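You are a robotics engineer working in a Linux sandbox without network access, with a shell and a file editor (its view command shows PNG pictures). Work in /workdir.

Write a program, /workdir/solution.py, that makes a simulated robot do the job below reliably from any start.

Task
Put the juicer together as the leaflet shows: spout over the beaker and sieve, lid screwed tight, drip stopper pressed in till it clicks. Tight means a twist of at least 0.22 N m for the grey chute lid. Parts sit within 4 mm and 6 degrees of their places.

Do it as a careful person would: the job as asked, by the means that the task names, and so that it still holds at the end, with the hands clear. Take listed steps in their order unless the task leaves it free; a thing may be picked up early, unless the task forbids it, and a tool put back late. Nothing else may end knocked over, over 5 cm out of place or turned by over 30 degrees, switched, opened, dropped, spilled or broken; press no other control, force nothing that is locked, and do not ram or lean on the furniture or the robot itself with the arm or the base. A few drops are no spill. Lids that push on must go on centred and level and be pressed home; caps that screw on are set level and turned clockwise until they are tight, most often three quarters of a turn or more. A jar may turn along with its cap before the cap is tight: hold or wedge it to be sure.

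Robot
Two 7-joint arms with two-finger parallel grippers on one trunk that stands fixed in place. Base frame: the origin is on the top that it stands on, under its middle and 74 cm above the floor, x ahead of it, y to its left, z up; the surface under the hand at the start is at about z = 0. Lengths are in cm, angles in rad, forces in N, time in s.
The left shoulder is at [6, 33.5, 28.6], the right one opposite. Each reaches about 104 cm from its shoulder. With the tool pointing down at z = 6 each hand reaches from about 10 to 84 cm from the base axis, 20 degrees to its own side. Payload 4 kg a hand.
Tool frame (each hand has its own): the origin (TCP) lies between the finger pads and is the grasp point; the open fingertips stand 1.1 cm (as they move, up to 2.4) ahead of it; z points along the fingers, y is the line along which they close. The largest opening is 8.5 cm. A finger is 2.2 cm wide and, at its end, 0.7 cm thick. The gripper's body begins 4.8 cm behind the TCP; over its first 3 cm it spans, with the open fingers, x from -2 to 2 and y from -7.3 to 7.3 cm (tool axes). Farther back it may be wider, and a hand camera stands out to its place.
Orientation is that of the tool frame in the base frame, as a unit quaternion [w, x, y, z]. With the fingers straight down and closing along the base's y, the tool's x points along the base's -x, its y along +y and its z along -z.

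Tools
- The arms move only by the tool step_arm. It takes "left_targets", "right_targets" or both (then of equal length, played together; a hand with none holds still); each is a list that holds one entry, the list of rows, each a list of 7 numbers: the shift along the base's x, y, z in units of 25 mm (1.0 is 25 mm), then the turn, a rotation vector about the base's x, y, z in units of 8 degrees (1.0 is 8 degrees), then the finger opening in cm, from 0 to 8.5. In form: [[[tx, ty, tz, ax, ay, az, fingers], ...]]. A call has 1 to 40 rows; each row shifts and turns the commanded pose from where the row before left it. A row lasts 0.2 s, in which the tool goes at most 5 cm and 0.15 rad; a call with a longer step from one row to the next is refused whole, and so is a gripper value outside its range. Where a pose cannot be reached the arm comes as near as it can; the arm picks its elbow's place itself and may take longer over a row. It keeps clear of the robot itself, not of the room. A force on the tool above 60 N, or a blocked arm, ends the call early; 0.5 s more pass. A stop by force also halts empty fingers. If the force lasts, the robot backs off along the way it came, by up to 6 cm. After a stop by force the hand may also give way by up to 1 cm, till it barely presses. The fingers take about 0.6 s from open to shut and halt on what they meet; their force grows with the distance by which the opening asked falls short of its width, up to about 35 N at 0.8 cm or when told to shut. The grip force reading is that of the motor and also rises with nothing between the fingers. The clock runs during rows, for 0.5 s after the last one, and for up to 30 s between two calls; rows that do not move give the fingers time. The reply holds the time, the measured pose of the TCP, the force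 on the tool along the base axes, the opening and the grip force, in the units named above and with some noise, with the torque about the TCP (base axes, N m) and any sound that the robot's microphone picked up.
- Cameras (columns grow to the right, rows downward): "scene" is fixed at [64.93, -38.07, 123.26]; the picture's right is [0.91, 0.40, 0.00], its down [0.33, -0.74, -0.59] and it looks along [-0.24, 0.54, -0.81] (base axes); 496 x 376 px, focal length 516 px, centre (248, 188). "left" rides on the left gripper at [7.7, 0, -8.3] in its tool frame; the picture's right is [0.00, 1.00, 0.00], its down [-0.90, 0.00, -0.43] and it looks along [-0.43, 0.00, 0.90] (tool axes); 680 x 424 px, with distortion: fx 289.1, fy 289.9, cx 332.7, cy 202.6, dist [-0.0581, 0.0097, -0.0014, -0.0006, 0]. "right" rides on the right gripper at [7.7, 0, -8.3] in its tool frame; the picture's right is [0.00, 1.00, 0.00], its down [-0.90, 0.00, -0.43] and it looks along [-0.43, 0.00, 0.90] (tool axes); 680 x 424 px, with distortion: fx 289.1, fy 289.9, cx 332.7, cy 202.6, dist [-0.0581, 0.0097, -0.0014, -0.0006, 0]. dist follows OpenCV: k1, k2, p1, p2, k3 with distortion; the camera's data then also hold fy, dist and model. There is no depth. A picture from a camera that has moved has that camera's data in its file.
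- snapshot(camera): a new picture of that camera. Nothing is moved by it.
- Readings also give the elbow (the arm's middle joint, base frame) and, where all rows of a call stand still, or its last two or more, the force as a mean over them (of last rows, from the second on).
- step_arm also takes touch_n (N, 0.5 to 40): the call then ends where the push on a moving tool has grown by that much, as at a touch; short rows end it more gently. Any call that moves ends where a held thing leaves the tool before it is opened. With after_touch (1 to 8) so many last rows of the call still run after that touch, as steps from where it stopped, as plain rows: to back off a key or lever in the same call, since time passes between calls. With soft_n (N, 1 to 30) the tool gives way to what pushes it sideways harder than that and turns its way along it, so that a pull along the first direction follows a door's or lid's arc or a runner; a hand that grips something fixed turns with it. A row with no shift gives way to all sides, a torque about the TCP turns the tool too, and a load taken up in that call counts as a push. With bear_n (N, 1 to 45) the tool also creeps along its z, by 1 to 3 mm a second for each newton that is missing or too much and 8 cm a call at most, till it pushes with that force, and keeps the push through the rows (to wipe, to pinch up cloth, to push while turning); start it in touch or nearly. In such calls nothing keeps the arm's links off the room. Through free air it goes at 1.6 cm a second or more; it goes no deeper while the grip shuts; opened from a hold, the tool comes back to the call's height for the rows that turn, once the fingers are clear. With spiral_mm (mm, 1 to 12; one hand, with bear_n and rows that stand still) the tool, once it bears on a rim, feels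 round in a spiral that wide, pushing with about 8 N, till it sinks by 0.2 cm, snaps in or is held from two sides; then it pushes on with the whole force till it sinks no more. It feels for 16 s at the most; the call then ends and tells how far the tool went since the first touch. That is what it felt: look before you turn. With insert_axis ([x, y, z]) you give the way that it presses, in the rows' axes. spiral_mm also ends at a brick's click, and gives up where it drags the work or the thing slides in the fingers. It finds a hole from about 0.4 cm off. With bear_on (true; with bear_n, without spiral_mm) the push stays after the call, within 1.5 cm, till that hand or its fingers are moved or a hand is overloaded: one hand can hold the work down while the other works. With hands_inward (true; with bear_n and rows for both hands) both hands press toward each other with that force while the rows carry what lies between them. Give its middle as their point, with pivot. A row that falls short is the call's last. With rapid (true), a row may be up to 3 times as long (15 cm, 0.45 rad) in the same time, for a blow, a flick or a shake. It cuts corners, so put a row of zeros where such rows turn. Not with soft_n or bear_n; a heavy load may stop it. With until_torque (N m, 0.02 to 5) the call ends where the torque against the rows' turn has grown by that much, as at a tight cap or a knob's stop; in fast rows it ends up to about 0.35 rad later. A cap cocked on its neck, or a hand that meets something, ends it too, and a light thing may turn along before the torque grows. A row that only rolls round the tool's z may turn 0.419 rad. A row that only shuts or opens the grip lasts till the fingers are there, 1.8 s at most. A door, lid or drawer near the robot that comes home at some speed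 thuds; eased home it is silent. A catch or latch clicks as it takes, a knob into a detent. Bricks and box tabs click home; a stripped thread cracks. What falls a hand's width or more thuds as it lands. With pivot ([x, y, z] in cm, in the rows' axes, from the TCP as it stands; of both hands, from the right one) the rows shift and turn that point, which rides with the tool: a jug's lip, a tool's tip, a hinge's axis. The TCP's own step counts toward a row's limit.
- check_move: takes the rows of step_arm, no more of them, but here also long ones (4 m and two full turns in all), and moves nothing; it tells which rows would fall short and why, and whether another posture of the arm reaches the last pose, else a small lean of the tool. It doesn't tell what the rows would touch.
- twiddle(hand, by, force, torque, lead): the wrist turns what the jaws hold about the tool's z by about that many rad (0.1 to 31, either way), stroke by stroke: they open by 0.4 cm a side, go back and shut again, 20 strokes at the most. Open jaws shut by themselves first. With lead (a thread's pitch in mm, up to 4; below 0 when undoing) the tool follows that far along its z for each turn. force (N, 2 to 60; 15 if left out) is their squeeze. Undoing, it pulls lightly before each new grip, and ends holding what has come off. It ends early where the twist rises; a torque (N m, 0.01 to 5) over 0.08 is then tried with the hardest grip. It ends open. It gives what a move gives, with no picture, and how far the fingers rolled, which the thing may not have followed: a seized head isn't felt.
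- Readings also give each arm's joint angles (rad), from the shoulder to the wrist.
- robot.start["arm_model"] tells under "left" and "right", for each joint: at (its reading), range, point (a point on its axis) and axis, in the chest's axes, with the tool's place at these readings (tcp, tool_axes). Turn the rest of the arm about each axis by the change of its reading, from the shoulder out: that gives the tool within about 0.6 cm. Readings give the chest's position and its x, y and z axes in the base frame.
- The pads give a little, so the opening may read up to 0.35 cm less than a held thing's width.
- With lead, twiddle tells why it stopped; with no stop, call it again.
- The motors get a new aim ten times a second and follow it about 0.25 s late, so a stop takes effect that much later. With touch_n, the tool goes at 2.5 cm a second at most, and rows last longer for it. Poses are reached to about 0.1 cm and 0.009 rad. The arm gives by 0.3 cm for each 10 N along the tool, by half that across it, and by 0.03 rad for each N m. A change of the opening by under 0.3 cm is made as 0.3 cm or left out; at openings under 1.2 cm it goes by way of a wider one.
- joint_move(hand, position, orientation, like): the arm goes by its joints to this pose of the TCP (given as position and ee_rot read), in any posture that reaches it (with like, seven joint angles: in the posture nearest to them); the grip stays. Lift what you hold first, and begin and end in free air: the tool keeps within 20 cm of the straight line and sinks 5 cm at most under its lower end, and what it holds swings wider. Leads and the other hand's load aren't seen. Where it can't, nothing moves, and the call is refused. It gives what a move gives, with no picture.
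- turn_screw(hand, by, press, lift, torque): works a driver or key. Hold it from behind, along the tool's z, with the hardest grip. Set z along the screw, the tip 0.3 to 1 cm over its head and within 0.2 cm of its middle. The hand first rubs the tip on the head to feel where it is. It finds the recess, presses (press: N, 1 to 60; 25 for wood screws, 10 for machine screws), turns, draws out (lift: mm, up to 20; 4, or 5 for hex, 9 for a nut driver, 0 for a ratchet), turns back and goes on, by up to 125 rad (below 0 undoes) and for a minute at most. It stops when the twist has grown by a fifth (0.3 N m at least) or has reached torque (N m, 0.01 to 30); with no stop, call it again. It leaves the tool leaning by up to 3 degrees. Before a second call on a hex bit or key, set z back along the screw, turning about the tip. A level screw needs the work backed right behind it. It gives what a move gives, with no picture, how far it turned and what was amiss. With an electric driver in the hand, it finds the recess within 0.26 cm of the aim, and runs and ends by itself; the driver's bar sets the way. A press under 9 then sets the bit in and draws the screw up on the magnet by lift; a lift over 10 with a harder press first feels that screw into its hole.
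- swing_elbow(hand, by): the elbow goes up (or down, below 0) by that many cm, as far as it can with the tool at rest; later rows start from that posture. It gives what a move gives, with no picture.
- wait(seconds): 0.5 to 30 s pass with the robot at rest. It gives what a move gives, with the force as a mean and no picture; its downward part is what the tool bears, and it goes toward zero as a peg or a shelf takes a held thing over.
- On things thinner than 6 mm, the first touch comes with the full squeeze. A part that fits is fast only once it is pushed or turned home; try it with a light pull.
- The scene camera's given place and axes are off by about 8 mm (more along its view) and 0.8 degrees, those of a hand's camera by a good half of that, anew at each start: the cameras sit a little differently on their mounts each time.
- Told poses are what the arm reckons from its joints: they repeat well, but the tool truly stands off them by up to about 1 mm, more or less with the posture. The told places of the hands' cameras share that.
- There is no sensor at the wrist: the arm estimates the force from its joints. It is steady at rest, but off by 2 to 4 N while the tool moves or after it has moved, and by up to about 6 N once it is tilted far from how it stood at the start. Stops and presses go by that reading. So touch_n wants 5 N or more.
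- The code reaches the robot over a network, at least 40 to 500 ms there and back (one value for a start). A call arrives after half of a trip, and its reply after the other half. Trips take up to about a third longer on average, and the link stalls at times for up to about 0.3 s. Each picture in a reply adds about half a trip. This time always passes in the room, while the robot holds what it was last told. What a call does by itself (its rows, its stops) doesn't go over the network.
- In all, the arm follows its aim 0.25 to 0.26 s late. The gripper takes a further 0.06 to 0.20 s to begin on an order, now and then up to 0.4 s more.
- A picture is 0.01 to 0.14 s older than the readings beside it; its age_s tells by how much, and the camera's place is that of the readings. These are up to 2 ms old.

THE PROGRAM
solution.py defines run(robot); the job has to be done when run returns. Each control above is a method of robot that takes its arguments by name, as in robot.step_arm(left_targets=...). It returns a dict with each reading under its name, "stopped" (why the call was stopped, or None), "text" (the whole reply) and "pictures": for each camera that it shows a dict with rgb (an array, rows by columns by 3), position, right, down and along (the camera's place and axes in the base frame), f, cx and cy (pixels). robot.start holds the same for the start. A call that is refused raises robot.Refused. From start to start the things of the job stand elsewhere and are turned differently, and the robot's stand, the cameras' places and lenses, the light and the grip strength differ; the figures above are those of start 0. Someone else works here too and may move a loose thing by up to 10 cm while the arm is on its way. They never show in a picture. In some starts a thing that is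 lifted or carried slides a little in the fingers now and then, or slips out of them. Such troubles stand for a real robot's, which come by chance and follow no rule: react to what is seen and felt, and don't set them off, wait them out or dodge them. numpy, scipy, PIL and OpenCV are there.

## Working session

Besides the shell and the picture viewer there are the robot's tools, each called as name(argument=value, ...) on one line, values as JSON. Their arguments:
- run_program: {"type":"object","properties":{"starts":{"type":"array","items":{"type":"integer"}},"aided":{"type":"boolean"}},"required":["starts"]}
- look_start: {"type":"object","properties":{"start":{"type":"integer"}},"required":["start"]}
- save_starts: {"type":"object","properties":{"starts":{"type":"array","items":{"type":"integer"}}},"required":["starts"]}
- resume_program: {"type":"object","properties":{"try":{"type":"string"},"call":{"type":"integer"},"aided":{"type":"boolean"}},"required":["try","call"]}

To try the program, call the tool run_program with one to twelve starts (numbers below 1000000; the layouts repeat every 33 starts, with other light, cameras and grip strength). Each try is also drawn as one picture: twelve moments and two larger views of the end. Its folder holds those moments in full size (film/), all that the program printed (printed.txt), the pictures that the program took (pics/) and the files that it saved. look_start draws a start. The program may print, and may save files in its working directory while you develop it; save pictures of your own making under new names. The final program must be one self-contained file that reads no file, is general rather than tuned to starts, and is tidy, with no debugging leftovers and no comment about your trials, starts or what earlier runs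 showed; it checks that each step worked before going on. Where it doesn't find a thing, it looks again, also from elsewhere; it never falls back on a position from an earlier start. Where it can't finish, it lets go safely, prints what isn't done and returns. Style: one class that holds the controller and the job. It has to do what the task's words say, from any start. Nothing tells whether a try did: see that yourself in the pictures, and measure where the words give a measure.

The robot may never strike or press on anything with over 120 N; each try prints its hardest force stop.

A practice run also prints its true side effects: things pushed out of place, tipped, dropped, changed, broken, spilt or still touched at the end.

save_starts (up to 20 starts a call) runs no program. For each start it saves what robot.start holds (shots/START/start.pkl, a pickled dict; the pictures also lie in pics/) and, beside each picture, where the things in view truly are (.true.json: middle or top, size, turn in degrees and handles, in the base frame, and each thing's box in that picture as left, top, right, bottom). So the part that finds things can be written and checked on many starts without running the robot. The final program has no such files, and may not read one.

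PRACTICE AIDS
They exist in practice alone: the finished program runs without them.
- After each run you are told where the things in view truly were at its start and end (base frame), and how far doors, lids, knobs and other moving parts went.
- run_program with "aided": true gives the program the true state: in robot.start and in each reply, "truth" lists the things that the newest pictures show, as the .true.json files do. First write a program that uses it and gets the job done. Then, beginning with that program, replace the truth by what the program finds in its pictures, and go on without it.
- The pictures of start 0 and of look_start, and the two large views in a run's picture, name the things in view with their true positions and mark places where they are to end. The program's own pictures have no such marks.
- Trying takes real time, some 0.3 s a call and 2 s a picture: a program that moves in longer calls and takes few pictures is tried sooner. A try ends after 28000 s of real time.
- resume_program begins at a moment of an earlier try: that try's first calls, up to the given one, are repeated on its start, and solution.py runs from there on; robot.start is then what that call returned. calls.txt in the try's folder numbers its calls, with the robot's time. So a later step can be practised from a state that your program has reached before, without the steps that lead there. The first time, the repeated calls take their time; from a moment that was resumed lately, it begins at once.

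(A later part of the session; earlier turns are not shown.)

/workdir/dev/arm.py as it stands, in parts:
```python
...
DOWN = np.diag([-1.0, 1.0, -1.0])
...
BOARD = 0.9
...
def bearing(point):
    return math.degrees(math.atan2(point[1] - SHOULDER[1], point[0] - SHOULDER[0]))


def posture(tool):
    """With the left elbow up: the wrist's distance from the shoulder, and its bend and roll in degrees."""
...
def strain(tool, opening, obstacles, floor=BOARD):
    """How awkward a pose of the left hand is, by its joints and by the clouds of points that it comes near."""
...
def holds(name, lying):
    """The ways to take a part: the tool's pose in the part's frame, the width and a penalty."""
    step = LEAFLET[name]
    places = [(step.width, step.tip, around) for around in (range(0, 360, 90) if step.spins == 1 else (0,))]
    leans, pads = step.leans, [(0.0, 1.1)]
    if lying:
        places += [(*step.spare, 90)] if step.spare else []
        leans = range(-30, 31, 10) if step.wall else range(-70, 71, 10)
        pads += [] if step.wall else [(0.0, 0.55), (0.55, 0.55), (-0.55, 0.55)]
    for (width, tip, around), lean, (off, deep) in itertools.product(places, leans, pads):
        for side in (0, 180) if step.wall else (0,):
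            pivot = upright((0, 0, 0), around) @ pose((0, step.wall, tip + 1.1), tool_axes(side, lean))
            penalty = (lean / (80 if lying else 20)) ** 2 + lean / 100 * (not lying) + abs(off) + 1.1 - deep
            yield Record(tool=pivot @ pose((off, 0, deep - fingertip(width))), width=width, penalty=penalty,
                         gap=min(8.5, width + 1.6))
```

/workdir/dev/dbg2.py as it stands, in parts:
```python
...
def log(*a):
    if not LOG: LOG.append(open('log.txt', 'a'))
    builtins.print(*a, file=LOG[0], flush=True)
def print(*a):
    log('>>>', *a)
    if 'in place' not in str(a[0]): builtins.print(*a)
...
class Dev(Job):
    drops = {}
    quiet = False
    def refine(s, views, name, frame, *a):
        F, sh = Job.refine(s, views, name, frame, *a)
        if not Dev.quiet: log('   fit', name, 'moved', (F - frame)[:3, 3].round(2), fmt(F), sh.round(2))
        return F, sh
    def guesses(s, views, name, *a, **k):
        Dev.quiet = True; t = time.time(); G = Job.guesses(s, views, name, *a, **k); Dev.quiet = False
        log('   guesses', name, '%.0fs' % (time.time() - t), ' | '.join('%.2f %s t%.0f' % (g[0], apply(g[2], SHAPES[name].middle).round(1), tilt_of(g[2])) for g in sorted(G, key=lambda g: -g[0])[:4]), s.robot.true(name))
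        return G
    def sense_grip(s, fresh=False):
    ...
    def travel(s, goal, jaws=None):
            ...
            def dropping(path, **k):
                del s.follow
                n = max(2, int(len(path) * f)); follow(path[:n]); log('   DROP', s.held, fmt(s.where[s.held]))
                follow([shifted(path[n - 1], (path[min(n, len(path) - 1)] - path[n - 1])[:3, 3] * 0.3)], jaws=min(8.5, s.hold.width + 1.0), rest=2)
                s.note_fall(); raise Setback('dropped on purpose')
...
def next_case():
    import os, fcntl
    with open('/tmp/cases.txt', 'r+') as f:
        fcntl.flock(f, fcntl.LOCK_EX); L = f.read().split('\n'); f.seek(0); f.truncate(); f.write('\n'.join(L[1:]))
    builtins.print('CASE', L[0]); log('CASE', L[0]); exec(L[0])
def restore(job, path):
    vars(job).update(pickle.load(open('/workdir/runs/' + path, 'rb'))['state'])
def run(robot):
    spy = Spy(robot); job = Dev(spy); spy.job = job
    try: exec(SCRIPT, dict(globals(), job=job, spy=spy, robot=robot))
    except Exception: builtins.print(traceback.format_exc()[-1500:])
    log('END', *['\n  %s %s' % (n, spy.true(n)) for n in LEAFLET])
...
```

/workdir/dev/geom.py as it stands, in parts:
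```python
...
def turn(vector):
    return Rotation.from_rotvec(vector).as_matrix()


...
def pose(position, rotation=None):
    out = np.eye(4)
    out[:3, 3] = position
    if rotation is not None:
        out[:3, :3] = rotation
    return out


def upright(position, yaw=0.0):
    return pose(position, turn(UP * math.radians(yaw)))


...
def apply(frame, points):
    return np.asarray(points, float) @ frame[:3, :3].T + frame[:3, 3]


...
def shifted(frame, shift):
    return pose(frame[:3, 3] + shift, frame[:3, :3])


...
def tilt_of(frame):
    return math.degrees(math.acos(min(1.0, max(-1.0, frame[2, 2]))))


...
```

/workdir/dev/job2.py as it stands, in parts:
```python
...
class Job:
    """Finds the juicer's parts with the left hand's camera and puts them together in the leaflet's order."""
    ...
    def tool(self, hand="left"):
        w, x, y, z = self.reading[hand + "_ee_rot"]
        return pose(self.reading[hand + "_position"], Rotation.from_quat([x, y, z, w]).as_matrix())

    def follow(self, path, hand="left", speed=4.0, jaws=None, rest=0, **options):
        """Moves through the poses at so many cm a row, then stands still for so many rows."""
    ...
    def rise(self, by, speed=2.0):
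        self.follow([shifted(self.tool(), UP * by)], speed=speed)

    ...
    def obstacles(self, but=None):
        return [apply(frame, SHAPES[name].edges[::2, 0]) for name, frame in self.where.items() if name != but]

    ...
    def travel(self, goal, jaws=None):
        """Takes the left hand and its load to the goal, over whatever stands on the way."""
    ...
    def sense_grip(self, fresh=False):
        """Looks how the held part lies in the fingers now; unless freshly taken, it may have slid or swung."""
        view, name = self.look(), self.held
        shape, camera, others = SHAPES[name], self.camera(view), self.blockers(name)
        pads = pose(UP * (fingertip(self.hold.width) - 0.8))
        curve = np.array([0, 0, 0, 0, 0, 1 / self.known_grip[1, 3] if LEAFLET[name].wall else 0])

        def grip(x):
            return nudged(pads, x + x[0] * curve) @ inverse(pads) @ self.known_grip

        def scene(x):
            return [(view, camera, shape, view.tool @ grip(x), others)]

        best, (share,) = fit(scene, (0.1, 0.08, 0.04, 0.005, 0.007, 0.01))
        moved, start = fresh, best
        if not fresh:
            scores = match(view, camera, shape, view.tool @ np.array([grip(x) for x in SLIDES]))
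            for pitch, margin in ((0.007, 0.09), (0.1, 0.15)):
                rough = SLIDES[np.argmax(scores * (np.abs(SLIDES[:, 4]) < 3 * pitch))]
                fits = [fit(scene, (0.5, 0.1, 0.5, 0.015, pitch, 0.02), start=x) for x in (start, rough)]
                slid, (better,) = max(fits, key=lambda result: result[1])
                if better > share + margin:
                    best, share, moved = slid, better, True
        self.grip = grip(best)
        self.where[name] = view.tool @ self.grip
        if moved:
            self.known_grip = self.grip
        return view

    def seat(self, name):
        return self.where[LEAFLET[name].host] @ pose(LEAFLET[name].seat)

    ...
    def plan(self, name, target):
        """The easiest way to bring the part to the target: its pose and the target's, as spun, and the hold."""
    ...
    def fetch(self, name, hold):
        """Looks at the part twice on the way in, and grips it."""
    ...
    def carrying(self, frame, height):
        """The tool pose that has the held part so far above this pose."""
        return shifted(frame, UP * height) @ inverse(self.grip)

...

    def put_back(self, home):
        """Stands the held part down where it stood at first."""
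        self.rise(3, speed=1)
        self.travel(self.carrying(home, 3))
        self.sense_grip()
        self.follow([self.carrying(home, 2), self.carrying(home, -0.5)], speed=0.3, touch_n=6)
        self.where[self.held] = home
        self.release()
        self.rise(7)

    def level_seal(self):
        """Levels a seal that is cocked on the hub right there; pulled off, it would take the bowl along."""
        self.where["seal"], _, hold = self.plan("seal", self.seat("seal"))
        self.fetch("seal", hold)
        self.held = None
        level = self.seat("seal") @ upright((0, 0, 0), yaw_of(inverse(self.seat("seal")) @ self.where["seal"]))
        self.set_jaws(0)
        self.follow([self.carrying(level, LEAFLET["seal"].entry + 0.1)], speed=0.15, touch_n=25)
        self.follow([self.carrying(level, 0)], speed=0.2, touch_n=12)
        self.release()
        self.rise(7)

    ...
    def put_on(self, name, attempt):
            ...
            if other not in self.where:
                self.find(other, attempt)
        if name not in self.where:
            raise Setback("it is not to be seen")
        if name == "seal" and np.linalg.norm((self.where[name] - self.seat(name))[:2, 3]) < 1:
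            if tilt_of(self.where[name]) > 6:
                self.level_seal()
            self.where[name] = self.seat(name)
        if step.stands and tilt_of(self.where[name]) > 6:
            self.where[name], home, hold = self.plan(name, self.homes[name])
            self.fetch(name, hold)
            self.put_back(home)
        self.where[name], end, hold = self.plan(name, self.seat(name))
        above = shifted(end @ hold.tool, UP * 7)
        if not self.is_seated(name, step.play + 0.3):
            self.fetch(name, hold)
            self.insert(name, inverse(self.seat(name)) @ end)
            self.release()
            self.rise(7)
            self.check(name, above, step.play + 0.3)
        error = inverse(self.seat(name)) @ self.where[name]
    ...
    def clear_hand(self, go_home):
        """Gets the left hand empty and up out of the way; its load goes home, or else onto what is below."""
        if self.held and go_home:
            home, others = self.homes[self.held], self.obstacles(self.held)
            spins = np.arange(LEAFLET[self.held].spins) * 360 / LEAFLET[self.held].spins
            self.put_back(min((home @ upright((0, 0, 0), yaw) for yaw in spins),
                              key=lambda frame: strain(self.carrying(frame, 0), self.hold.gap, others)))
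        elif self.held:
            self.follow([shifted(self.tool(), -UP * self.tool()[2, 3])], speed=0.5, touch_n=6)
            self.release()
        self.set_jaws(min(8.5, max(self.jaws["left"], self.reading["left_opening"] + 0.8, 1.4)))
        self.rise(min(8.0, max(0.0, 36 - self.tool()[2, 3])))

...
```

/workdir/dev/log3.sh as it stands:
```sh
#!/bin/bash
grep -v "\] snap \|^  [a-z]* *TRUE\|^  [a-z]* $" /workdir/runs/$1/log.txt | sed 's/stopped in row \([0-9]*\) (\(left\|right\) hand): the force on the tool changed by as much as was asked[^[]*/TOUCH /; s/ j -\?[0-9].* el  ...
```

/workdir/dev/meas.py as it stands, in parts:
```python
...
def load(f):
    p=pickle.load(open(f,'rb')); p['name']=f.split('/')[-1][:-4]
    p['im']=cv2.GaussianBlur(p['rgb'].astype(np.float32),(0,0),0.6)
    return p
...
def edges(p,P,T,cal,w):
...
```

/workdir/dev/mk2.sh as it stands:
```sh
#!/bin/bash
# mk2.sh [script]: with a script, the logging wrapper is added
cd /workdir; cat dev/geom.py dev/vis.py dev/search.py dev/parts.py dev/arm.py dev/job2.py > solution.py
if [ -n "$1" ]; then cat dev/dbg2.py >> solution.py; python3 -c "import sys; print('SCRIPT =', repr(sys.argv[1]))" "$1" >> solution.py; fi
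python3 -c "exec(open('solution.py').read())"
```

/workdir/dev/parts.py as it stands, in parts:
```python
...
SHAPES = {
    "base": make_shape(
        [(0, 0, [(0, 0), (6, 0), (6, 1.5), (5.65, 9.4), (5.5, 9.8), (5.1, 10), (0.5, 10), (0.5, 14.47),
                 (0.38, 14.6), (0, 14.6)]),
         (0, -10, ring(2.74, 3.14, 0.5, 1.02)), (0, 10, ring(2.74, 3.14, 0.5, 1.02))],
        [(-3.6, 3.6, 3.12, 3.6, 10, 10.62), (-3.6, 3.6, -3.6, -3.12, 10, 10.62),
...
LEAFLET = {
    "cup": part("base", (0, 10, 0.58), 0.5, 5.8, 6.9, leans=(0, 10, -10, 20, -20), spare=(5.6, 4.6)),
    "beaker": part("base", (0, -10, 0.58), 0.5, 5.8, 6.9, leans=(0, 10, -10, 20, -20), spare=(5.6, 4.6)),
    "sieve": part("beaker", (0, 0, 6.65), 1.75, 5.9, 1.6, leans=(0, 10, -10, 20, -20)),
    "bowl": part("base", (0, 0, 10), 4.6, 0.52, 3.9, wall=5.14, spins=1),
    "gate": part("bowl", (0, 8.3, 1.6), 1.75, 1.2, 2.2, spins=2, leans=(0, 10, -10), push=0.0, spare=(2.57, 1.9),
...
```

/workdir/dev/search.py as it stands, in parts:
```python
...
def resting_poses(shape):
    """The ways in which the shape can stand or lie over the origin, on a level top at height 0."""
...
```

```bash
cd /workdir/dev; cat >> dbg2.py <<'E'
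def only(job, path, *names):
    restore(job, path); job.jaws['left'] = job.reading['left_opening']; job.undone = set(names)
    next_case(); job.run()
E
printf "Dev.drops={'stopper':0.2}\nDev.drops={'stopper':0.35}\n" > /tmp/cases.txt
./mk2.sh "only(job,'026_start132/v097.pkl','stopper')"
```

```text
(no output)
```

resume_program(try="026_start132", call=97, aided=true)

```text
start 132: the program ran to its end; ended at 267 s after 48 calls; force stops 0; side effects: none; picture: runs/038_start132/film.png
truly, at the start (base frame, cm): orange beaker middle [41.0, 17.5, 5.1], turned 90.0 degrees; black pulp cup middle [41.7, 51.7, 5.1], turned 90.0 degrees; white sieve middle [41.0, 26.5, 2.4], turned 90.0 degrees; grey juicing bowl middle [20.0, 6.6, 3.9], turned 90.0 degrees; red seal middle [41.0, 33.5, 1.6], turned 90.0 degrees; green wiper ring middle [33.0, 70.5, 3.9], turned 90.0 degrees; strainer basket middle [32.5, 0.5, 4.4], turned 90.0 degrees; brown auger middle [32.5, 10.5, 3.8], turned 90.0 degrees; cream hopper middle [33.9, 58.3, 3.0], turned 90.0 degrees; black pusher middle [21.5, 69.5, 5.3], turned 90.0 degrees; yellow pulp gate middle [41.0, 45.3, 2.7], turned 90.0 degrees; grey chute lid middle [20.7, 57.8, 4.9], turned 90.0 degrees; orange drip stopper middle [41.0, 39.5, 2.4], turned 90.0 degrees; juicer base middle [23.5, 35.0, 8.2], turned 90.0 degrees; juicer board middle [29.5, 35.0, 1.1], turned 90.0 degrees
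truly, at the end (base frame, cm): orange beaker middle [23.6, 25.1, 5.7], turned 45.0 degrees; black pulp cup middle [23.5, 45.0, 5.7], turned 105.0 degrees; white sieve middle [23.7, 25.1, 9.6], turned -15.0 degrees; grey juicing bowl middle [23.6, 35.1, 13.9], turned 91.0 degrees; red seal middle [41.0, 33.5, 1.6], turned 90.0 degrees; green wiper ring middle [33.0, 70.5, 3.9], turned 90.0 degrees; strainer basket middle [32.5, 0.5, 4.4], turned 90.0 degrees; brown auger middle [32.5, 10.5, 3.8], turned 90.0 degrees; cream hopper middle [33.9, 58.3, 3.0], turned 90.0 degrees; black pusher middle [21.5, 69.5, 5.3], turned 90.0 degrees; yellow pulp gate middle [23.4, 43.2, 14.3], turned 91.0 degrees; grey chute lid middle [20.7, 57.8, 4.9], turned 90.0 degrees; orange drip stopper middle [23.7, 26.4, 14.6], turned 57.0 degrees; juicer base middle [23.5, 35.0, 8.2], turned 90.0 degrees; juicer board middle [29.5, 35.0, 1.1], turned 90.0 degrees
CASE Dev.drops={'stopper':0.2}
stopper: dropped on purpose
The juicer is put together.
```

```bash
cd /workdir/dev; ./log3.sh 038_start132 210 | awk '/DROP/{c++} c>=1' | grep "DROP\|guesses\|plan\|>>>\|fit stopper\|grip stopper\|force\|heard\|RESULT" | head -40
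```

```text
   DROP stopper [38.52 35.94 10.87] tilt 0 yaw -150
  [10] 206s l  [37.8, 35.11, 16.56] yaw -150.1 tilt 0.4 F [-0.1, -0.1, 0.5] g 2.77 0.0 ['heard: thud'] 
>>> stopper: dropped on purpose
   guesses stopper 2s 0.87 [37.9 35.6  2.2] t0 | 0.53 [38.1 35.2  2.6] t89 | 0.49 [37.9 35.6  2.9] t179 | 0.18 [41.  45.3  1.8] t90 TRUE@18 [38.0, 35.6, 2.1] yaw 75.0 tilt 0 z [0.9, 3.3]
stopper plan w 1.7 pen 0.00 take 0.35 [37.91 35.6   4.6 ] tilt 0 yaw 150 put 2.06 [23.39 26.33 17.03] tilt 0 yaw 135
   fit stopper moved [-0.06  0.03 -0.04] [37.85 35.63  1.01] tilt 0 yaw 150 [0.93]
   fit stopper moved [ 0.02 -0.04  0.11] [37.87 35.59  1.12] tilt 0 yaw 150 [0.89 0.91]
   grip stopper [-0.03  0.05  0.03] [ 0.  -0.2 -0. ]  above -12.38 true [0. 0. 0.] tilt 0 err [-0.17 -0.02  0.19]
   grip stopper [0.04 0.04 0.02] [ 0.  -0.1 -0. ]  above 1.70 true [-0.1   0.01  0.  ] tilt 0 err [-0.09 -0.09  0.17]
   grip stopper [0.03 0.04 0.02] [ 0.1  0.  -0. ]  above 0.06 true [-0.08  0.01 -0.04] tilt 0 err [-0.11 -0.07  0.14]
   fit stopper moved [-0.05  0.14  0.03] [23.34 26.46 13.51] tilt 0 yaw 135 [0.85]
   fit stopper moved [-0.03  0.13 -0.03] [23.35 26.46 13.51] tilt 1 yaw 135 [0.85]
   RESULT stopper True [-0.05  0.14  0.03] tilt 0 yaw 135 TRUE@33 [23.5, 26.4, 14.7] yaw 56.0 tilt 0 z [13.5, 15.9]
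  [41] 256s r {'bear_n': 33} [23.28, 26.3, 18.18] yaw 70.0 tilt 0.6 F [-5.1, -12.7, 33.2] g 0.0 29.7 ['heard: snap'] 
   fit stopper moved [ 0.2   0.02 -0.05] [23.56 26.41 13.42] tilt 0 yaw 135 [0.8]
   fit stopper moved [ 0.61 -0.52  0.09] [23.97 25.87 13.56] tilt 20 yaw 135 [0.77]
   RESULT stopper True [ 0.17  0.09 -0.05] tilt 0 yaw 135 TRUE@46 [23.7, 26.4, 14.6] yaw 57.0 tilt 0 z [13.4, 15.8]
>>> stopper: in place
>>> The juicer is put together.
```

```bash
cd /workdir/dev; python3 - <<'E'
s=open('dbg2.py').read()
s=s.replace("follow(path[:n]); log(","follow(path[:n] + [path[n - 1] @ pose((0, 0, 0), turn((0, Dev.lean, 0)))]); path[n - 1] = s.tool(); log(")
s=s.replace("    drops = {}\n","    drops = {}\n    lean = 0.0\n")
open('dbg2.py','w').write(s)
E
printf "Dev.drops={'stopper':0.1}; Dev.lean=0.5\nDev.drops={'stopper':0.2}; Dev.lean=-0.4\n" > /tmp/cases.txt
./mk2.sh "only(job,'026_start132/v097.pkl','stopper')"
```

```text
(no output)
```

resume_program(try="026_start132", call=97, aided=true)

```text
start 132: the program ran to its end; ended at 336 s after 90 calls; force stops 0; side effects: none; picture: runs/039_start132/film.png
truly, at the start (base frame, cm): orange beaker middle [41.0, 17.5, 5.1], turned 90.0 degrees; black pulp cup middle [41.7, 51.7, 5.1], turned 90.0 degrees; white sieve middle [41.0, 26.5, 2.4], turned 90.0 degrees; grey juicing bowl middle [20.0, 6.6, 3.9], turned 90.0 degrees; red seal middle [41.0, 33.5, 1.6], turned 90.0 degrees; green wiper ring middle [33.0, 70.5, 3.9], turned 90.0 degrees; strainer basket middle [32.5, 0.5, 4.4], turned 90.0 degrees; brown auger middle [32.5, 10.5, 3.8], turned 90.0 degrees; cream hopper middle [33.9, 58.3, 3.0], turned 90.0 degrees; black pusher middle [21.5, 69.5, 5.3], turned 90.0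 degrees; yellow pulp gate middle [41.0, 45.3, 2.7], turned 90.0 degrees; grey chute lid middle [20.7, 57.8, 4.9], turned 90.0 degrees; orange drip stopper middle [41.0, 39.5, 2.4], turned 90.0 degrees; juicer base middle [23.5, 35.0, 8.2], turned 90.0 degrees; juicer board middle [29.5, 35.0, 1.1], turned 90.0 degrees
truly, at the end (base frame, cm): orange beaker middle [23.5, 25.1, 5.7], turned 45.0 degrees; black pulp cup middle [23.5, 45.0, 5.7], turned 105.0 degrees; white sieve middle [23.6, 25.1, 9.6], turned -15.0 degrees; grey juicing bowl middle [23.4, 35.1, 13.9], turned 90.0 degrees; red seal middle [41.0, 33.5, 1.6], turned 90.0 degrees; green wiper ring middle [33.0, 70.5, 3.9], turned 90.0 degrees; strainer basket middle [32.5, 0.5, 4.4], turned 90.0 degrees; brown auger middle [32.5, 10.5, 3.8], turned 90.0 degrees; cream hopper middle [33.9, 58.3, 3.0], turned 90.0 degrees; black pusher middle [21.5, 69.5, 5.3], turned 90.0 degrees; yellow pulp gate middle [23.4, 43.2, 14.3], turned 90.0 degrees; grey chute lid middle [20.7, 57.8, 4.9], turned 90.0 degrees; orange drip stopper middle [38.3, 39.9, 1.8], turned 92.0 degrees; juicer base middle [23.5, 35.0, 8.2], turned 90.0 degrees; juicer board middle [29.5, 35.0, 1.1], turned 90.0 degrees
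CASE Dev.drops={'stopper':0.1}; Dev.lean=0.5
stopper: dropped on purpose
stopper: it does not go in
stopper: the hand cannot get at it
stopper: the hand cannot get at it
stopper: the hand cannot get at it
stopper: the hand cannot get at it
stopper: the hand cannot get at it
Not done: stopper
```

```bash
cd /workdir/dev; ./log3.sh 039_start132 210 | awk '/DROP/{c++} c>=1' | grep "DROP\|guesses\|plan\|>>>\|fit stopper\|grip stopper\|force\|heard\|RESULT" | head -40
```

```text
   DROP stopper [40.09 36.75 11.13] tilt 28 yaw -150
  [10] 208s l  [37.84, 35.16, 16.64] yaw -150.1 tilt 28.7 F [2.5, -1.0, 1.7] g 2.77 0.0 ['heard: thud'] 
>>> stopper: dropped on purpose
   guesses stopper 1s 0.88 [36.9 34.5  1.5] t0 | 0.62 [36.9 34.5  2.2] t179 | 0.51 [36.8 34.9  1.8] t88 | 0.18 [40.8 39.   1.2] t0 TRUE@18 [37.0, 34.6, 2.1] yaw -162.0 tilt 180 z [0.9, 3.3]
stopper plan w 1.7 pen 0.00 take 0.12 [36.93 34.54  3.85] tilt 0 yaw 165 put 2.06 [23.39 26.33 17.03] tilt 0 yaw 135
   fit stopper moved [-0.02 -0.01 -0.07] [36.91 34.53  0.23] tilt 0 yaw 165 [0.91]
   fit stopper moved [ 0.03 -0.02  0.2 ] [36.94 34.51  0.43] tilt 0 yaw 165 [0.87 0.85]
   grip stopper [-0.02  0.11  0.03] [ 0.1 -0.2  0. ]  above -13.07 true [0. 0. 0.] tilt 180 err [-0.12 -0.11 -0.5 ]
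   grip stopper [-0.18  0.01  2.76] [ 0.5 -0.   0. ] SLID above -1.01 true [-0.06  0.    0.03] tilt 180 err [-0.24  0.04 -3.24]
   grip stopper [1.52 0.2  0.06] [-1.   0.1 -0.1] SLID above 1.79 true [-0.08 -0.05 -0.02] tilt 180 err [ 0.66 -1.26 -3.34]
   grip stopper [ 1.04 -0.05  0.45] [ 0.7 -0.  -0. ] SLID above 1.33 true [ 0.   -0.03 -0.01] tilt 179 err [ 1.42 -1.81 -3.8 ]
   grip stopper [ 1.   -0.13 -0.04] [ 0.7  0.  -0.4] SLID above 1.82 true [ 0.03 -0.06 -0.09] tilt 179 err [ 2.19 -2.47 -3.81]
   grip stopper [0.13 0.15 2.67] [-0.  -0.1  0.8] SLID above -0.85 true [ 0.02 -0.01 -0.06] tilt 180 err [ 2.12 -2.7  -6.48]
   grip stopper [-0.04 -0.05  2.59] [ 0.1 -6.6 -0.3] SLID above -0.71 true [-0.04 -0.02 -0.06] tilt 179 err [ 2.14 -2.76 -9.05]
>>> stopper: it does not go in
   grip stopper [ 0.75 -0.09 -2.3 ] [ 0.2  0.1 -0.4] SLID above -6.81 true [-0.05 -0.01 -0.01] tilt 173 err [ 4.89  1.01 -6.13]
   guesses stopper 1s 0.73 [38.1 39.9  1.9] t91 | 0.60 [37.3 39.9  1.8] t89 | 0.36 [37.7 39.9  2. ] t178 | 0.17 [40.9 45.2  1.8] t91 TRUE@53 [38.3, 39.9, 1.8] yaw 92.0 tilt 92 z [0.7, 2.8]
>>> stopper: the hand cannot get at it
   guesses stopper 1s 0.75 [38.2 39.9  1.8] t91 | 0.55 [37.7 39.9  1.4] t0 | 0.35 [37.7 39.9  2.1] t178 | 0.17 [40.9 45.2  1.8] t90 TRUE@61 [38.3, 39.9, 1.8] yaw 92.0 tilt 92 z [0.7, 2.8]
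>>> stopper: the hand cannot get at it
   guesses stopper 1s 0.72 [38.1 39.9  1.9] t90 | 0.57 [37.7 39.9  1.4] t0 | 0.35 [37.7 39.9  2. ] t179 | 0.16 [40.9 45.2  1.8] t92 TRUE@69 [38.3, 39.9, 1.8] yaw 92.0 tilt 92 z [0.7, 2.8]
>>> stopper: the hand cannot get at it
   guesses stopper 1s 0.74 [38.2 39.9  1.9] t91 | 0.58 [37.8 39.9  1.4] t0 | 0.36 [37.8 39.9  2.1] t180 | 0.15 [40.8 45.2  1.5] t89 TRUE@78 [38.3, 39.9, 1.8] yaw 92.0 tilt 92 z [0.7, 2.8]
>>> stopper: the hand cannot get at it
   guesses stopper 1s 0.74 [38.2 39.8  1.9] t91 | 0.53 [37.8 39.8  1.4] t0 | 0.33 [37.8 39.8  2. ] t180 | 0.16 [40.9 45.2  1.8] t89 TRUE@86 [38.3, 39.9, 1.8] yaw 92.0 tilt 92 z [0.7, 2.8]
>>> stopper: the hand cannot get at it
>>> Not done: stopper
```

```bash
cd /workdir/dev; grep -c check_move ../runs/039_start132/log.txt; grep check_move ../runs/039_start132/log.txt | head -4 | cut -c1-400; cat > /tmp/pl.py <<'E'
import pickle
for f in ('geom','vis','search','parts','arm','job2'): exec(open(f'/workdir/dev/{f}.py').read())
np.set_printoptions(precision=2, suppress=True)
st=pickle.load(open('/workdir/runs/039_start132/v053.pkl','rb'))['state']
job=Job(Record(start={})); vars(job).update(st)
sh=SHAPES['stopper']; name='stopper'
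for yaw in range(0,360,30):
  F=[p for p in resting_poses(sh) if abs(tilt_of(p)-90)<1][0]
  F=upright((38.2,39.9,0.9),yaw)@F
  others=job.obstacles(name); spins=[upright((0,0,0),y) for y in range(0,360,15)]
  def easiest(frame, hold, opening):
    floor = BOARD * (apply(frame, SHAPES[name].edges[:, 0])[:, 2].min() > BOARD / 2)
    tools = [frame @ spin @ hold.tool for spin in spins]
    costs = [strain(tool, opening, others, floor) + (tool[2, 1] / 0.15) ** 2 if abs(tool[2, 1]) < 0.4 and tool[2, 2] < -0.3 else np.inf for tool in tools]
    return min(costs), tools[np.argmin(costs)]
  R=[]
  for h in holds(name,True):
    a,T=easiest(F,h,h.gap)
    if a<1e4:
      b,U=easiest(job.seat(name),h,h.width+.8); R.append((a+b+h.penalty,a,b,tilt_of(T[:3,:3]@DOWN),tilt_of(U[:3,:3]@DOWN),*posture(T)))
  print(yaw, F[:3,2].round(1), np.array(sorted(R)[:1]))
E
python3 /tmp/pl.py
```

```text
0
0 [1. 0. 0.] [[ 11.29   1.76   8.03  40.    50.    54.02  77.4  184.47]]
30 [0.9 0.5 0. ] [[ 11.18   1.66   8.03  40.    50.    53.58  76.45 172.6 ]]
60 [0.5 0.9 0. ] [[ 11.18   1.66   8.03  40.    50.    49.66  68.41 162.17]]
90 [0. 1. 0.] [[ 12.93   0.66  10.41  20.    70.    37.05  35.29 138.17]]
120 [-0.5  0.9  0. ] [[ 10.53   6.39   2.28  20.    70.    31.39  24.34 303.9 ]]
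150 [-0.9  0.5  0. ] [[ 12.43   7.91   2.65  20.    70.    25.91  17.7  199.33]]
180 [-1.  0.  0.] [[785.25 780.73   2.65  24.81  70.    25.79  23.98 164.35]]
210 [-0.9 -0.5  0. ] [[837.07 832.55   2.65  24.81  70.    27.51  24.27  85.1 ]]
240 [-0.5 -0.9  0. ] [[ 13.59   9.07   2.65  20.    70.    27.18  18.34 161.06]]
270 [-0. -1.  0.] [[ 6.22  2.08  2.28 20.   70.   32.87 27.04 52.71]]
300 [ 0.5 -0.9  0. ] [[ 7.35  3.2   2.28 20.   70.   38.32 37.87 38.04]]
330 [ 0.9 -0.5  0. ] [[ 9.52  5.38  2.28 20.   70.   42.32 46.2  22.38]]
```

```bash
cd /workdir/dev; python3 - <<'E'
s=open('job2.py').read()
s=s.replace("                if better > share + margin:\n","                if better > share + margin and np.abs(slid[:3]).max() < 1.5:\n")
s=s.replace('''    def level_seal(self):''','''    def move_to(self, name, target):
        self.where[name], target, hold = self.plan(name, target)
        self.fetch(name, hold)
        self.put_down(target)

    def turn_round(self, name):
        """Lays a fallen part down anew with its top pointing outward, the way that suits the hand best."""
        frame = self.where[name]
        middle = apply(frame, SHAPES[name].middle) * (1, 1, 0)
        place = self.homes[name][:3, 3] * (1, 1, 0) if LEAFLET[name].stands else middle
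        yaw = bearing(place) - math.degrees(math.atan2(frame[1, 2], frame[0, 2]))
        self.move_to(name, upright(place, yaw) @ shifted(frame, -middle))

    def level_seal(self):''')
s=s.replace('''    def put_back(self, home):
        """Stands the held part down where it stood at first."""
        self.rise(3, speed=1)
        self.travel(self.carrying(home, 3))
        self.sense_grip()
        self.follow([self.carrying(home, 2), self.carrying(home, -0.5)], speed=0.3, touch_n=6)
        self.where[self.held] = home
''','''    def put_down(self, target):
        self.rise(3, speed=1)
        self.travel(self.carrying(target, 3))
        self.sense_grip()
        self.follow([self.carrying(target, 2), self.carrying(target, -0.5)], speed=0.3, touch_n=6)
        self.where[self.held] = target
''')
s=s.replace('''        if step.stands and tilt_of(self.where[name]) > 6:
            self.where[name], home, hold = self.plan(name, self.homes[name])
            self.fetch(name, hold)
            self.put_back(home)
''','''        if attempt in (2, 4) and tilt_of(self.where[name]) > 45:
            self.turn_round(name)
        if step.stands and tilt_of(self.where[name]) > 6:
            self.move_to(name, self.homes[name])
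''')
s=s.replace("self.put_back(min(","self.put_down(min(")
open('job2.py','w').write(s)
s=open('arm.py').read()
s=s.replace("range(-70, 71, 10)","range(-110, 111, 10)")
open('arm.py','w').write(s)
E
grep -n put_back *2.py; printf "pass\n" > /tmp/cases.txt
./mk2.sh "only(job,'039_start132/v053.pkl','stopper')"; ./log3.sh 024_start127 150 2>/dev/null | grep -n "DROP\|guesses beaker\|>>>" | head; ls ../runs | grep 127
```

```text
15:   guesses beaker 1s 0.67 [41.  17.5  5.1] t0 | 0.25 [41.4 14.8  5.1] t0 | 0.12 [41.2 25.2  5.1] t0 | 0.11 [31.9 10.4  5.3] t0 TRUE@19 [41.0, 17.5, 5.
27:>>> base: in place
48:>>> cup: in place
54:>>> beaker: it is no longer where it was
60:   guesses beaker 2s 0.73 [34.2 20.4  5.1] t0 | 0.49 [34.1 20.4  5.3] t177 | 0.29 [32.6 20.8  3.6] t85 | 0.22 [32.3 15.4  3.9] t89 TRUE@47 [34.2, 20.3
72:   DROP beaker [23.46 25.03 13.52] tilt 0 yaw 120
74:>>> beaker: dropped on purpose
80:   guesses beaker 2s 0.85 [18.1 19.4  3.6] t88 | 0.61 [18.  19.4  3.7] t94 | 0.57 [19.4 19.3  3.5] t88 | 0.43 [19.3 19.3  3.6] t96 TRUE@66 [18.1, 19.4
81:   guesses beaker 1s 0.21 [20.9 21.9  5.4] t28 | 0.18 [23.3 22.4  6. ] t32 | 0.16 [23.8 23.7  6.2] t26 | 0.07 [23.4 25.4  5.7] t8 TRUE@66 [18.1, 19.4,
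82:>>> beaker: the hand cannot get at it
024_start127
```

resume_program(try="039_start132", call=53, aided=true)

```text
start 132: the program ran to its end; ended at 368 s after 122 calls; force stops 0; side effects: none; picture: runs/040_start132/film.png
truly, at the start (base frame, cm): orange beaker middle [41.0, 17.5, 5.1], turned 90.0 degrees; black pulp cup middle [41.7, 51.7, 5.1], turned 90.0 degrees; white sieve middle [41.0, 26.5, 2.4], turned 90.0 degrees; grey juicing bowl middle [20.0, 6.6, 3.9], turned 90.0 degrees; red seal middle [41.0, 33.5, 1.6], turned 90.0 degrees; green wiper ring middle [33.0, 70.5, 3.9], turned 90.0 degrees; strainer basket middle [32.5, 0.5, 4.4], turned 90.0 degrees; brown auger middle [32.5, 10.5, 3.8], turned 90.0 degrees; cream hopper middle [33.9, 58.3, 3.0], turned 90.0 degrees; black pusher middle [21.5, 69.5, 5.3], turned 90.0 degrees; yellow pulp gate middle [41.0, 45.3, 2.7], turned 90.0 degrees; grey chute lid middle [20.7, 57.8, 4.9], turned 90.0 degrees; orange drip stopper middle [41.0, 39.5, 2.4], turned 90.0 degrees; juicer base middle [23.5, 35.0, 8.2], turned 90.0 degrees; juicer board middle [29.5, 35.0, 1.1], turned 90.0 degrees
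truly, at the end (base frame, cm): orange beaker middle [23.5, 25.1, 5.7], turned 45.0 degrees; black pulp cup middle [23.5, 45.0, 5.7], turned 105.0 degrees; white sieve middle [41.0, 26.5, 2.4], turned 90.0 degrees; grey juicing bowl middle [20.0, 6.6, 3.9], turned 90.0 degrees; red seal middle [41.0, 33.5, 1.6], turned 90.0 degrees; green wiper ring middle [33.0, 70.5, 3.9], turned 90.0 degrees; strainer basket middle [32.5, 0.5, 4.4], turned 90.0 degrees; brown auger middle [32.5, 10.5, 3.8], turned 90.0 degrees; cream hopper middle [33.9, 58.3, 3.0], turned 90.0 degrees; black pusher middle [21.5, 69.5, 5.3], turned 90.0 degrees; yellow pulp gate middle [41.0, 45.3, 2.7], turned 90.0 degrees; grey chute lid middle [20.7, 57.8, 4.9], turned 90.0 degrees; juicer base middle [23.5, 35.0, 8.2], turned 90.0 degrees; juicer board middle [29.5, 35.0, 1.1], turned 90.0 degrees
CASE pass
stopper: it does not sit right
stopper: it is no longer where it was
stopper: it is no longer where it was
stopper: it is no longer where it was
stopper: it is no longer where it was
stopper: it is no longer where it was
stopper: it is no longer where it was
Not done: stopper
```

```bash
cd /workdir/dev; ./log3.sh 040_start132 210 | grep "DROP\|guesses\|plan\|>>>\|fit stopper\|grip stopper\|force\|heard\|RESULT\|check_move" | head -40
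```

```text
   guesses stopper 1s 0.86 [40.9 39.4  2.5] t0 | 0.48 [40.9 39.4  3.2] t179 | 0.46 [40.8 39.8  2.9] t89 | 0.21 [40.3 45.4  3.1] t0 TRUE@6 [41.0, 39.5, 2.4] yaw 90.0 tilt 0 z [1.2, 3.6]
stopper plan w 1.7 pen 0.00 take 0.05 [40.89 39.45  4.87] tilt 0 yaw -135 put 2.06 [23.39 26.33 17.03] tilt 0 yaw 135
   fit stopper moved [ 0.01 -0.02 -0.03] [40.9  39.43  1.29] tilt 0 yaw -135 [0.91]
   fit stopper moved [ 0.03 -0.01  0.06] [40.93 39.42  1.35] tilt 0 yaw -135 [0.88 0.89]
   grip stopper [-0.02  0.04  0.02] [ 0.  -0.2 -0. ]  above -12.14 true [0. 0. 0.] tilt 0 err [-0.12 -0.05  0.13]
   grip stopper [-0.02  0.07  0.02] [ 0.1 -0.1 -0. ]  above 1.70 true [ 0.   -0.11 -0.03] tilt 0 err [-0.19  0.01  0.08]
   grip stopper [-0.02  0.03  0.01] [ 0. -0. -0.]  above 0.04 true [ 0.   -0.15 -0.01] tilt 1 err [-0.19  0.01  0.11]
  [19] 166s l  [23.6, 26.35, 17.16] yaw 134.5 tilt 0.4 F [-0.1, -2.4, 0.3] g 2.44 0.1 ['heard: thud'] 
   fit stopper moved [ 0.27  0.84 -0.11] [23.78 27.15 13.36] tilt 0 yaw 135 [0.57]
   fit stopper moved [ 0.09  0.91 -0.65] [23.6  27.21 12.86] tilt 4 yaw 135 [0.56]
>>> stopper: it does not sit right
   guesses stopper 2s 0.34 [25.1 23.8  1.5] t90 | 0.00 [22.3 24.2  1.7] t90 | 0.00 [22.9 24.3  1.7] t90 | 0.00 [22.6 24.1  2.1] t0 TRUE@29 [23.0, 24.9, 2.7] yaw -26.0 tilt 91 z [1.6, 3.9]
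   guesses stopper 1s 0.17 [24.1 29.1 14.9] t27 | 0.13 [24.3 29.4 16.7] t22 | 0.11 [22.6 29.5 16.7] t13 | 0.09 [22.3 26.4 14.6] t32 TRUE@29 [23.0, 24.9, 2.7] yaw -26.0 tilt 91 z [1.6, 3.9]
   guesses stopper 3s 0.60 [19.  -2.6  1.9] t0 | 0.57 [18.6 -2.9  1.6] t89 | 0.50 [18.8 -2.6  2. ] t179 | 0.00 [31.3 10.2  2.1] t0 TRUE@36 [23.0, 24.9, 2.7] yaw -26.0 tilt 91 z [1.6, 3.9]
stopper plan w 1.7 pen 0.00 take 0.17 [19.02 -2.57  4.27] tilt 0 yaw 120 put 2.06 [23.39 26.33 17.03] tilt 0 yaw 135
   fit stopper moved [-0.52  0.76 -0.09] [18.5  -1.81  0.62] tilt 0 yaw 120 [0.48]
>>> stopper: it is no longer where it was
   guesses stopper 1s 0.48 [19.9 -2.1  1.9] t0 | 0.39 [20.  -2.   2.4] t178 | 0.37 [19.8 -1.5  2.4] t89 | 0.17 [ 16.8 -16.4   2.3] t0 TRUE@46 [23.0, 24.9, 2.7] yaw -26.0 tilt 91 z [1.6, 3.9]
   guesses stopper 4s 0.49 [19.9 -2.1  2.4] t0 | 0.46 [23.5 22.9  1.8] t89 | 0.35 [19.5 -2.   2.4] t179 | 0.00 [30.9 10.6  2.1] t0 TRUE@53 [23.0, 24.9, 2.7] yaw -26.0 tilt 91 z [1.6, 3.9]
stopper plan w 1.7 pen 0.00 take 0.07 [19.95 -2.05  4.7 ] tilt 0 yaw 120 put 2.06 [23.39 26.33 17.03] tilt 0 yaw 135
   fit stopper moved [0.25 0.22 0.02] [20.2  -1.84  1.17] tilt 0 yaw 120 [0.6]
   fit stopper moved [-0.48  0.23 -0.19] [19.72 -1.61  0.98] tilt 0 yaw 120 [0.86 0.39]
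>>> stopper: it is no longer where it was
   guesses stopper 1s 0.61 [20.1 -1.9  2.4] t0 | 0.41 [20.1 -1.9  2.8] t177 | 0.36 [19.7 -1.5  2.4] t89 | 0.19 [ 16.6 -16.5   2.1] t0 TRUE@65 [23.0, 24.9, 2.7] yaw -26.0 tilt 91 z [1.6, 3.9]
stopper plan w 1.7 pen 0.00 take 0.07 [20.13 -1.9   4.72] tilt 0 yaw 120 put 2.06 [23.39 26.33 17.03] tilt 0 yaw 135
   fit stopper moved [ 0.15 -0.24 -0.1 ] [20.28 -2.15  1.06] tilt 0 yaw 120 [0.59]
   fit stopper moved [ 0.03 -0.17  0.21] [20.31 -2.32  1.27] tilt 0 yaw 120 [0.64 0.33]
>>> stopper: it is no longer where it was
   guesses stopper 1s 0.59 [20.2 -1.9  2.4] t0 | 0.39 [19.7 -1.5  2.5] t90 | 0.36 [20.1 -1.9  2.6] t176 | 0.23 [ 16.3 -16.7   1.9] t0 TRUE@77 [23.0, 24.9, 2.7] yaw -26.0 tilt 91 z [1.6, 3.9]
stopper plan w 1.7 pen 0.00 take 0.07 [20.16 -1.86  4.76] tilt 0 yaw 120 put 2.06 [23.39 26.33 17.03] tilt 0 yaw 135
   fit stopper moved [ 0.15 -0.38 -0.05] [20.31 -2.24  1.16] tilt 0 yaw 120 [0.61]
   fit stopper moved [-0.13  0.41 -0.04] [20.18 -1.83  1.12] tilt 0 yaw 120 [0.58 0.42]
>>> stopper: it is no longer where it was
   guesses stopper 2s 0.54 [20.  -2.   2.2] t0 | 0.42 [20.  -2.   2.9] t178 | 0.30 [20.  -2.   1.8] t88 | 0.22 [ 16.5 -16.8   2.1] t0 TRUE@89 [23.0, 24.9, 2.7] yaw -26.0 tilt 91 z [1.6, 3.9]
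   guesses stopper 4s 0.50 [19.9 -2.   3. ] t0 | 0.34 [19.5 -2.   2.4] t179 | 0.16 [41.  39.3  1. ] t179 | 0.00 [30.9 10.2  2.1] t0 TRUE@95 [23.0, 24.9, 2.7] yaw -26.0 tilt 91 z [1.6, 3.9]
stopper plan w 1.7 pen 0.00 take 0.07 [19.99 -2.02  4.55] tilt 0 yaw 120 put 2.06 [23.39 26.33 17.03] tilt 0 yaw 135
   fit stopper moved [ 0.15 -0.34  0.08] [20.14 -2.36  1.07] tilt 0 yaw 120 [0.53]
   fit stopper moved [0.15 0.02 0.12] [20.29 -2.34  1.2 ] tilt 0 yaw 120 [0.54 0.36]
>>> stopper: it is no longer where it was
   guesses stopper 1s 0.53 [20.1 -1.8  2.3] t0 | 0.39 [19.7 -1.6  2.6] t89 | 0.39 [20.1 -1.8  2.8] t176 | 0.20 [ 16.4 -16.6   2.1] t0 TRUE@107 [23.0, 24.9, 2.7] yaw -26.0 tilt 91 z [1.6, 3.9]
```

```bash
cd /workdir/runs; sed -n '148,152p' 039_start132/calls.txt | cut -c1-100; printf "pass\n" > /tmp/cases.txt
```

```text
148 270.0 s snapshot
149 273.5 s step_arm
150 273.6 s snapshot
151 276.4 s step_arm
152 277.9 s step_arm
```

resume_program(try="039_start132", call=150, aided=true)

```text
start 132: the program ran to its end; ended at 496 s after 127 calls; force stops 0; side effects: none; picture: runs/041_start132/film.png
truly, at the start (base frame, cm): orange beaker middle [41.0, 17.5, 5.1], turned 90.0 degrees; black pulp cup middle [41.7, 51.7, 5.1], turned 90.0 degrees; white sieve middle [41.0, 26.5, 2.4], turned 90.0 degrees; grey juicing bowl middle [20.0, 6.6, 3.9], turned 90.0 degrees; red seal middle [41.0, 33.5, 1.6], turned 90.0 degrees; green wiper ring middle [33.0, 70.5, 3.9], turned 90.0 degrees; strainer basket middle [32.5, 0.5, 4.4], turned 90.0 degrees; brown auger middle [32.5, 10.5, 3.8], turned 90.0 degrees; cream hopper middle [33.9, 58.3, 3.0], turned 90.0 degrees; black pusher middle [21.5, 69.5, 5.3], turned 90.0 degrees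; yellow pulp gate middle [41.0, 45.3, 2.7], turned 90.0 degrees; grey chute lid middle [20.7, 57.8, 4.9], turned 90.0 degrees; orange drip stopper middle [41.0, 39.5, 2.4], turned 90.0 degrees; juicer base middle [23.5, 35.0, 8.2], turned 90.0 degrees; juicer board middle [29.5, 35.0, 1.1], turned 90.0 degrees
truly, at the end (base frame, cm): orange beaker middle [23.6, 25.1, 5.7], turned 45.0 degrees; black pulp cup middle [23.5, 45.0, 5.7], turned 105.0 degrees; white sieve middle [23.7, 25.1, 9.6], turned -15.0 degrees; grey juicing bowl middle [23.6, 35.0, 13.9], turned 90.0 degrees; red seal middle [41.0, 33.5, 1.6], turned 90.0 degrees; green wiper ring middle [33.0, 70.5, 3.9], turned 90.0 degrees; strainer basket middle [32.5, 0.5, 4.4], turned 90.0 degrees; brown auger middle [32.5, 10.5, 3.8], turned 90.0 degrees; cream hopper middle [33.9, 58.3, 3.0], turned 90.0 degrees; black pusher middle [21.5, 69.5, 5.3], turned 90.0 degrees; yellow pulp gate middle [23.6, 43.2, 14.3], turned 90.0 degrees; grey chute lid middle [20.7, 57.8, 4.9], turned 90.0 degrees; orange drip stopper middle [23.5, 26.3, 14.6], turned -18.0 degrees; juicer base middle [23.5, 35.0, 8.2], turned 90.0 degrees; juicer board middle [29.5, 35.0, 1.1], turned 90.0 degrees
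CASE pass
stopper: the hand cannot get at it
stopper: the hand cannot get at it
stopper: the fingers missed it
stopper: something is in the way of the fingers
stopper: something is in the way of the fingers
stopper: something is in the way of the fingers
The juicer is put together.
```

```bash
cd /workdir/dev; ./log3.sh 041_start132 210 | grep "DROP\|guesses\|plan\|>>>\|fit stopper\|grip stopper\|force\|heard\|RESULT\|check_move" | head -36
```

```text
   guesses stopper 2s 0.75 [38.1 39.6  1.8] t91 | 0.61 [37.6 39.6  1.3] t0 | 0.37 [37.7 39.6  2. ] t177 | 0.17 [40.9 45.2  1.7] t90 TRUE@7 [38.2, 39.7, 1.8] yaw 96.0 tilt 92 z [0.6, 2.9]
>>> stopper: the hand cannot get at it
   guesses stopper 2s 0.75 [38.1 39.6  1.9] t91 | 0.57 [37.7 39.6  1.4] t0 | 0.35 [37.7 39.6  2.1] t179 | 0.16 [41.  45.2  1.8] t91 TRUE@15 [38.2, 39.7, 1.8] yaw 96.0 tilt 92 z [0.6, 2.9]
>>> stopper: the hand cannot get at it
   guesses stopper 2s 0.73 [38.1 39.6  1.9] t90 | 0.58 [37.7 39.6  1.3] t0 | 0.35 [37.6 39.6  2. ] t179 | 0.17 [40.9 45.2  1.8] t90 TRUE@23 [38.2, 39.7, 1.8] yaw 96.0 tilt 92 z [0.6, 2.9]
  [24] check_move every row is in reach
stopper plan w 1.7 pen 2.37 take 0.07 [36.52 39.51  3.76] tilt 0 yaw -176 put 12.01 [39.62 39.93  3.76] tilt 0 yaw 11
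   fit stopper moved [ 0.01 -0.01 -0.07] [39.29 39.71  1.81] tilt 90 yaw -176 [0.81]
   fit stopper moved [0.02 0.   0.12] [39.31 39.72  1.93] tilt 90 yaw -176 [0.8  0.79]
   grip stopper [-0.04  0.02  0.05] [-0.  -0.1 -0.3]  above -11.59 true [0. 0. 0.] tilt 91 err [-0.12 -0.11  0.18]
   grip stopper [0.02 0.02 0.06] [ 0.  -0.1 -0.2]  above -8.71 true [-0.08  0.09 -0.06] tilt 92 err [0.02 0.04 0.06]
  [38] check_move every row is in reach
stopper plan w 1.7 pen 1.49 take 0.49 [39.87 39.97  3.66] tilt 40 yaw -169 put 8.03 [22.91 24.58 16.48] tilt 50 yaw -105
   fit stopper moved [ 0.07 -0.21 -0.09] [36.98 39.19  1.79] tilt 90 yaw -170 [0.81]
   fit stopper moved [0.29 0.09 0.19] [37.26 39.28  1.98] tilt 91 yaw -170 [0.77 0.79]
>>> stopper: the fingers missed it
   guesses stopper 2s 0.80 [37.3 39.4  1.8] t91 | 0.69 [37.6 39.2  1.4] t0 | 0.42 [37.6 39.2  2.1] t178 | 0.16 [41.  45.2  1.8] t91 TRUE@54 [37.4, 39.5, 1.7] yaw -129.0 tilt 91 z [0.6, 2.9]
  [55] check_move every row is in reach
stopper plan w 1.7 pen 1.87 take 4.37 [38.2  38.71  3.81] tilt 21 yaw -39 put 2.28 [23.38 24.35 15.81] tilt 70 yaw 90
   fit stopper moved [ 0.05  0.02 -0.01] [36.43 40.22  1.85] tilt 90 yaw -39 [0.91]
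   fit stopper moved [ 0.01 -0.    0.09] [36.44 40.22  1.94] tilt 90 yaw -39 [0.9  0.86]
>>> stopper: something is in the way of the fingers
   guesses stopper 2s 0.80 [37.3 39.4  1.8] t90 | 0.65 [37.6 39.2  1.4] t0 | 0.40 [37.6 39.2  2.1] t178 | 0.17 [40.9 45.2  1.8] t91 TRUE@68 [37.4, 39.5, 1.7] yaw -129.0 tilt 91 z [0.6, 2.9]
  [69] check_move every row is in reach
stopper plan w 1.7 pen 1.82 take 0.25 [38.09 38.79  3.72] tilt 0 yaw 141 put 0.10 [38.3  39.61  3.72] tilt 0 yaw -169
   fit stopper moved [-0.01  0.05 -0.06] [36.37 40.22  1.76] tilt 90 yaw 141 [0.91]
   fit stopper moved [ 0.02 -0.04  0.14] [36.39 40.18  1.9 ] tilt 88 yaw 140 [0.86 0.86]
>>> stopper: something is in the way of the fingers
   guesses stopper 2s 0.79 [37.3 39.4  1.8] t90 | 0.67 [37.6 39.2  1.4] t0 | 0.40 [37.6 39.2  2.1] t179 | 0.17 [40.9 45.2  1.7] t90 TRUE@82 [37.4, 39.5, 1.7] yaw -129.0 tilt 91 z [0.6, 2.9]
  [83] check_move every row is in reach
stopper plan w 1.7 pen 1.87 take 4.42 [38.19 38.7   3.78] tilt 20 yaw -39 put 2.28 [23.38 24.35 15.81] tilt 70 yaw 90
   fit stopper moved [ 0.04  0.04 -0.02] [36.42 40.23  1.79] tilt 90 yaw -39 [0.92]
   fit stopper moved [ 0.01 -0.01  0.13] [36.43 40.22  1.91] tilt 90 yaw -39 [0.91 0.86]
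>>> stopper: something is in the way of the fingers
   guesses stopper 2s 0.79 [37.3 39.4  1.8] t91 | 0.66 [37.6 39.2  1.4] t0 | 0.41 [37.6 39.2  2.1] t179 | 0.17 [41.  45.2  1.8] t90 TRUE@96 [37.4, 39.5, 1.7] yaw -129.0 tilt 91 z [0.6, 2.9]
  [97] check_move every row is in reach
```

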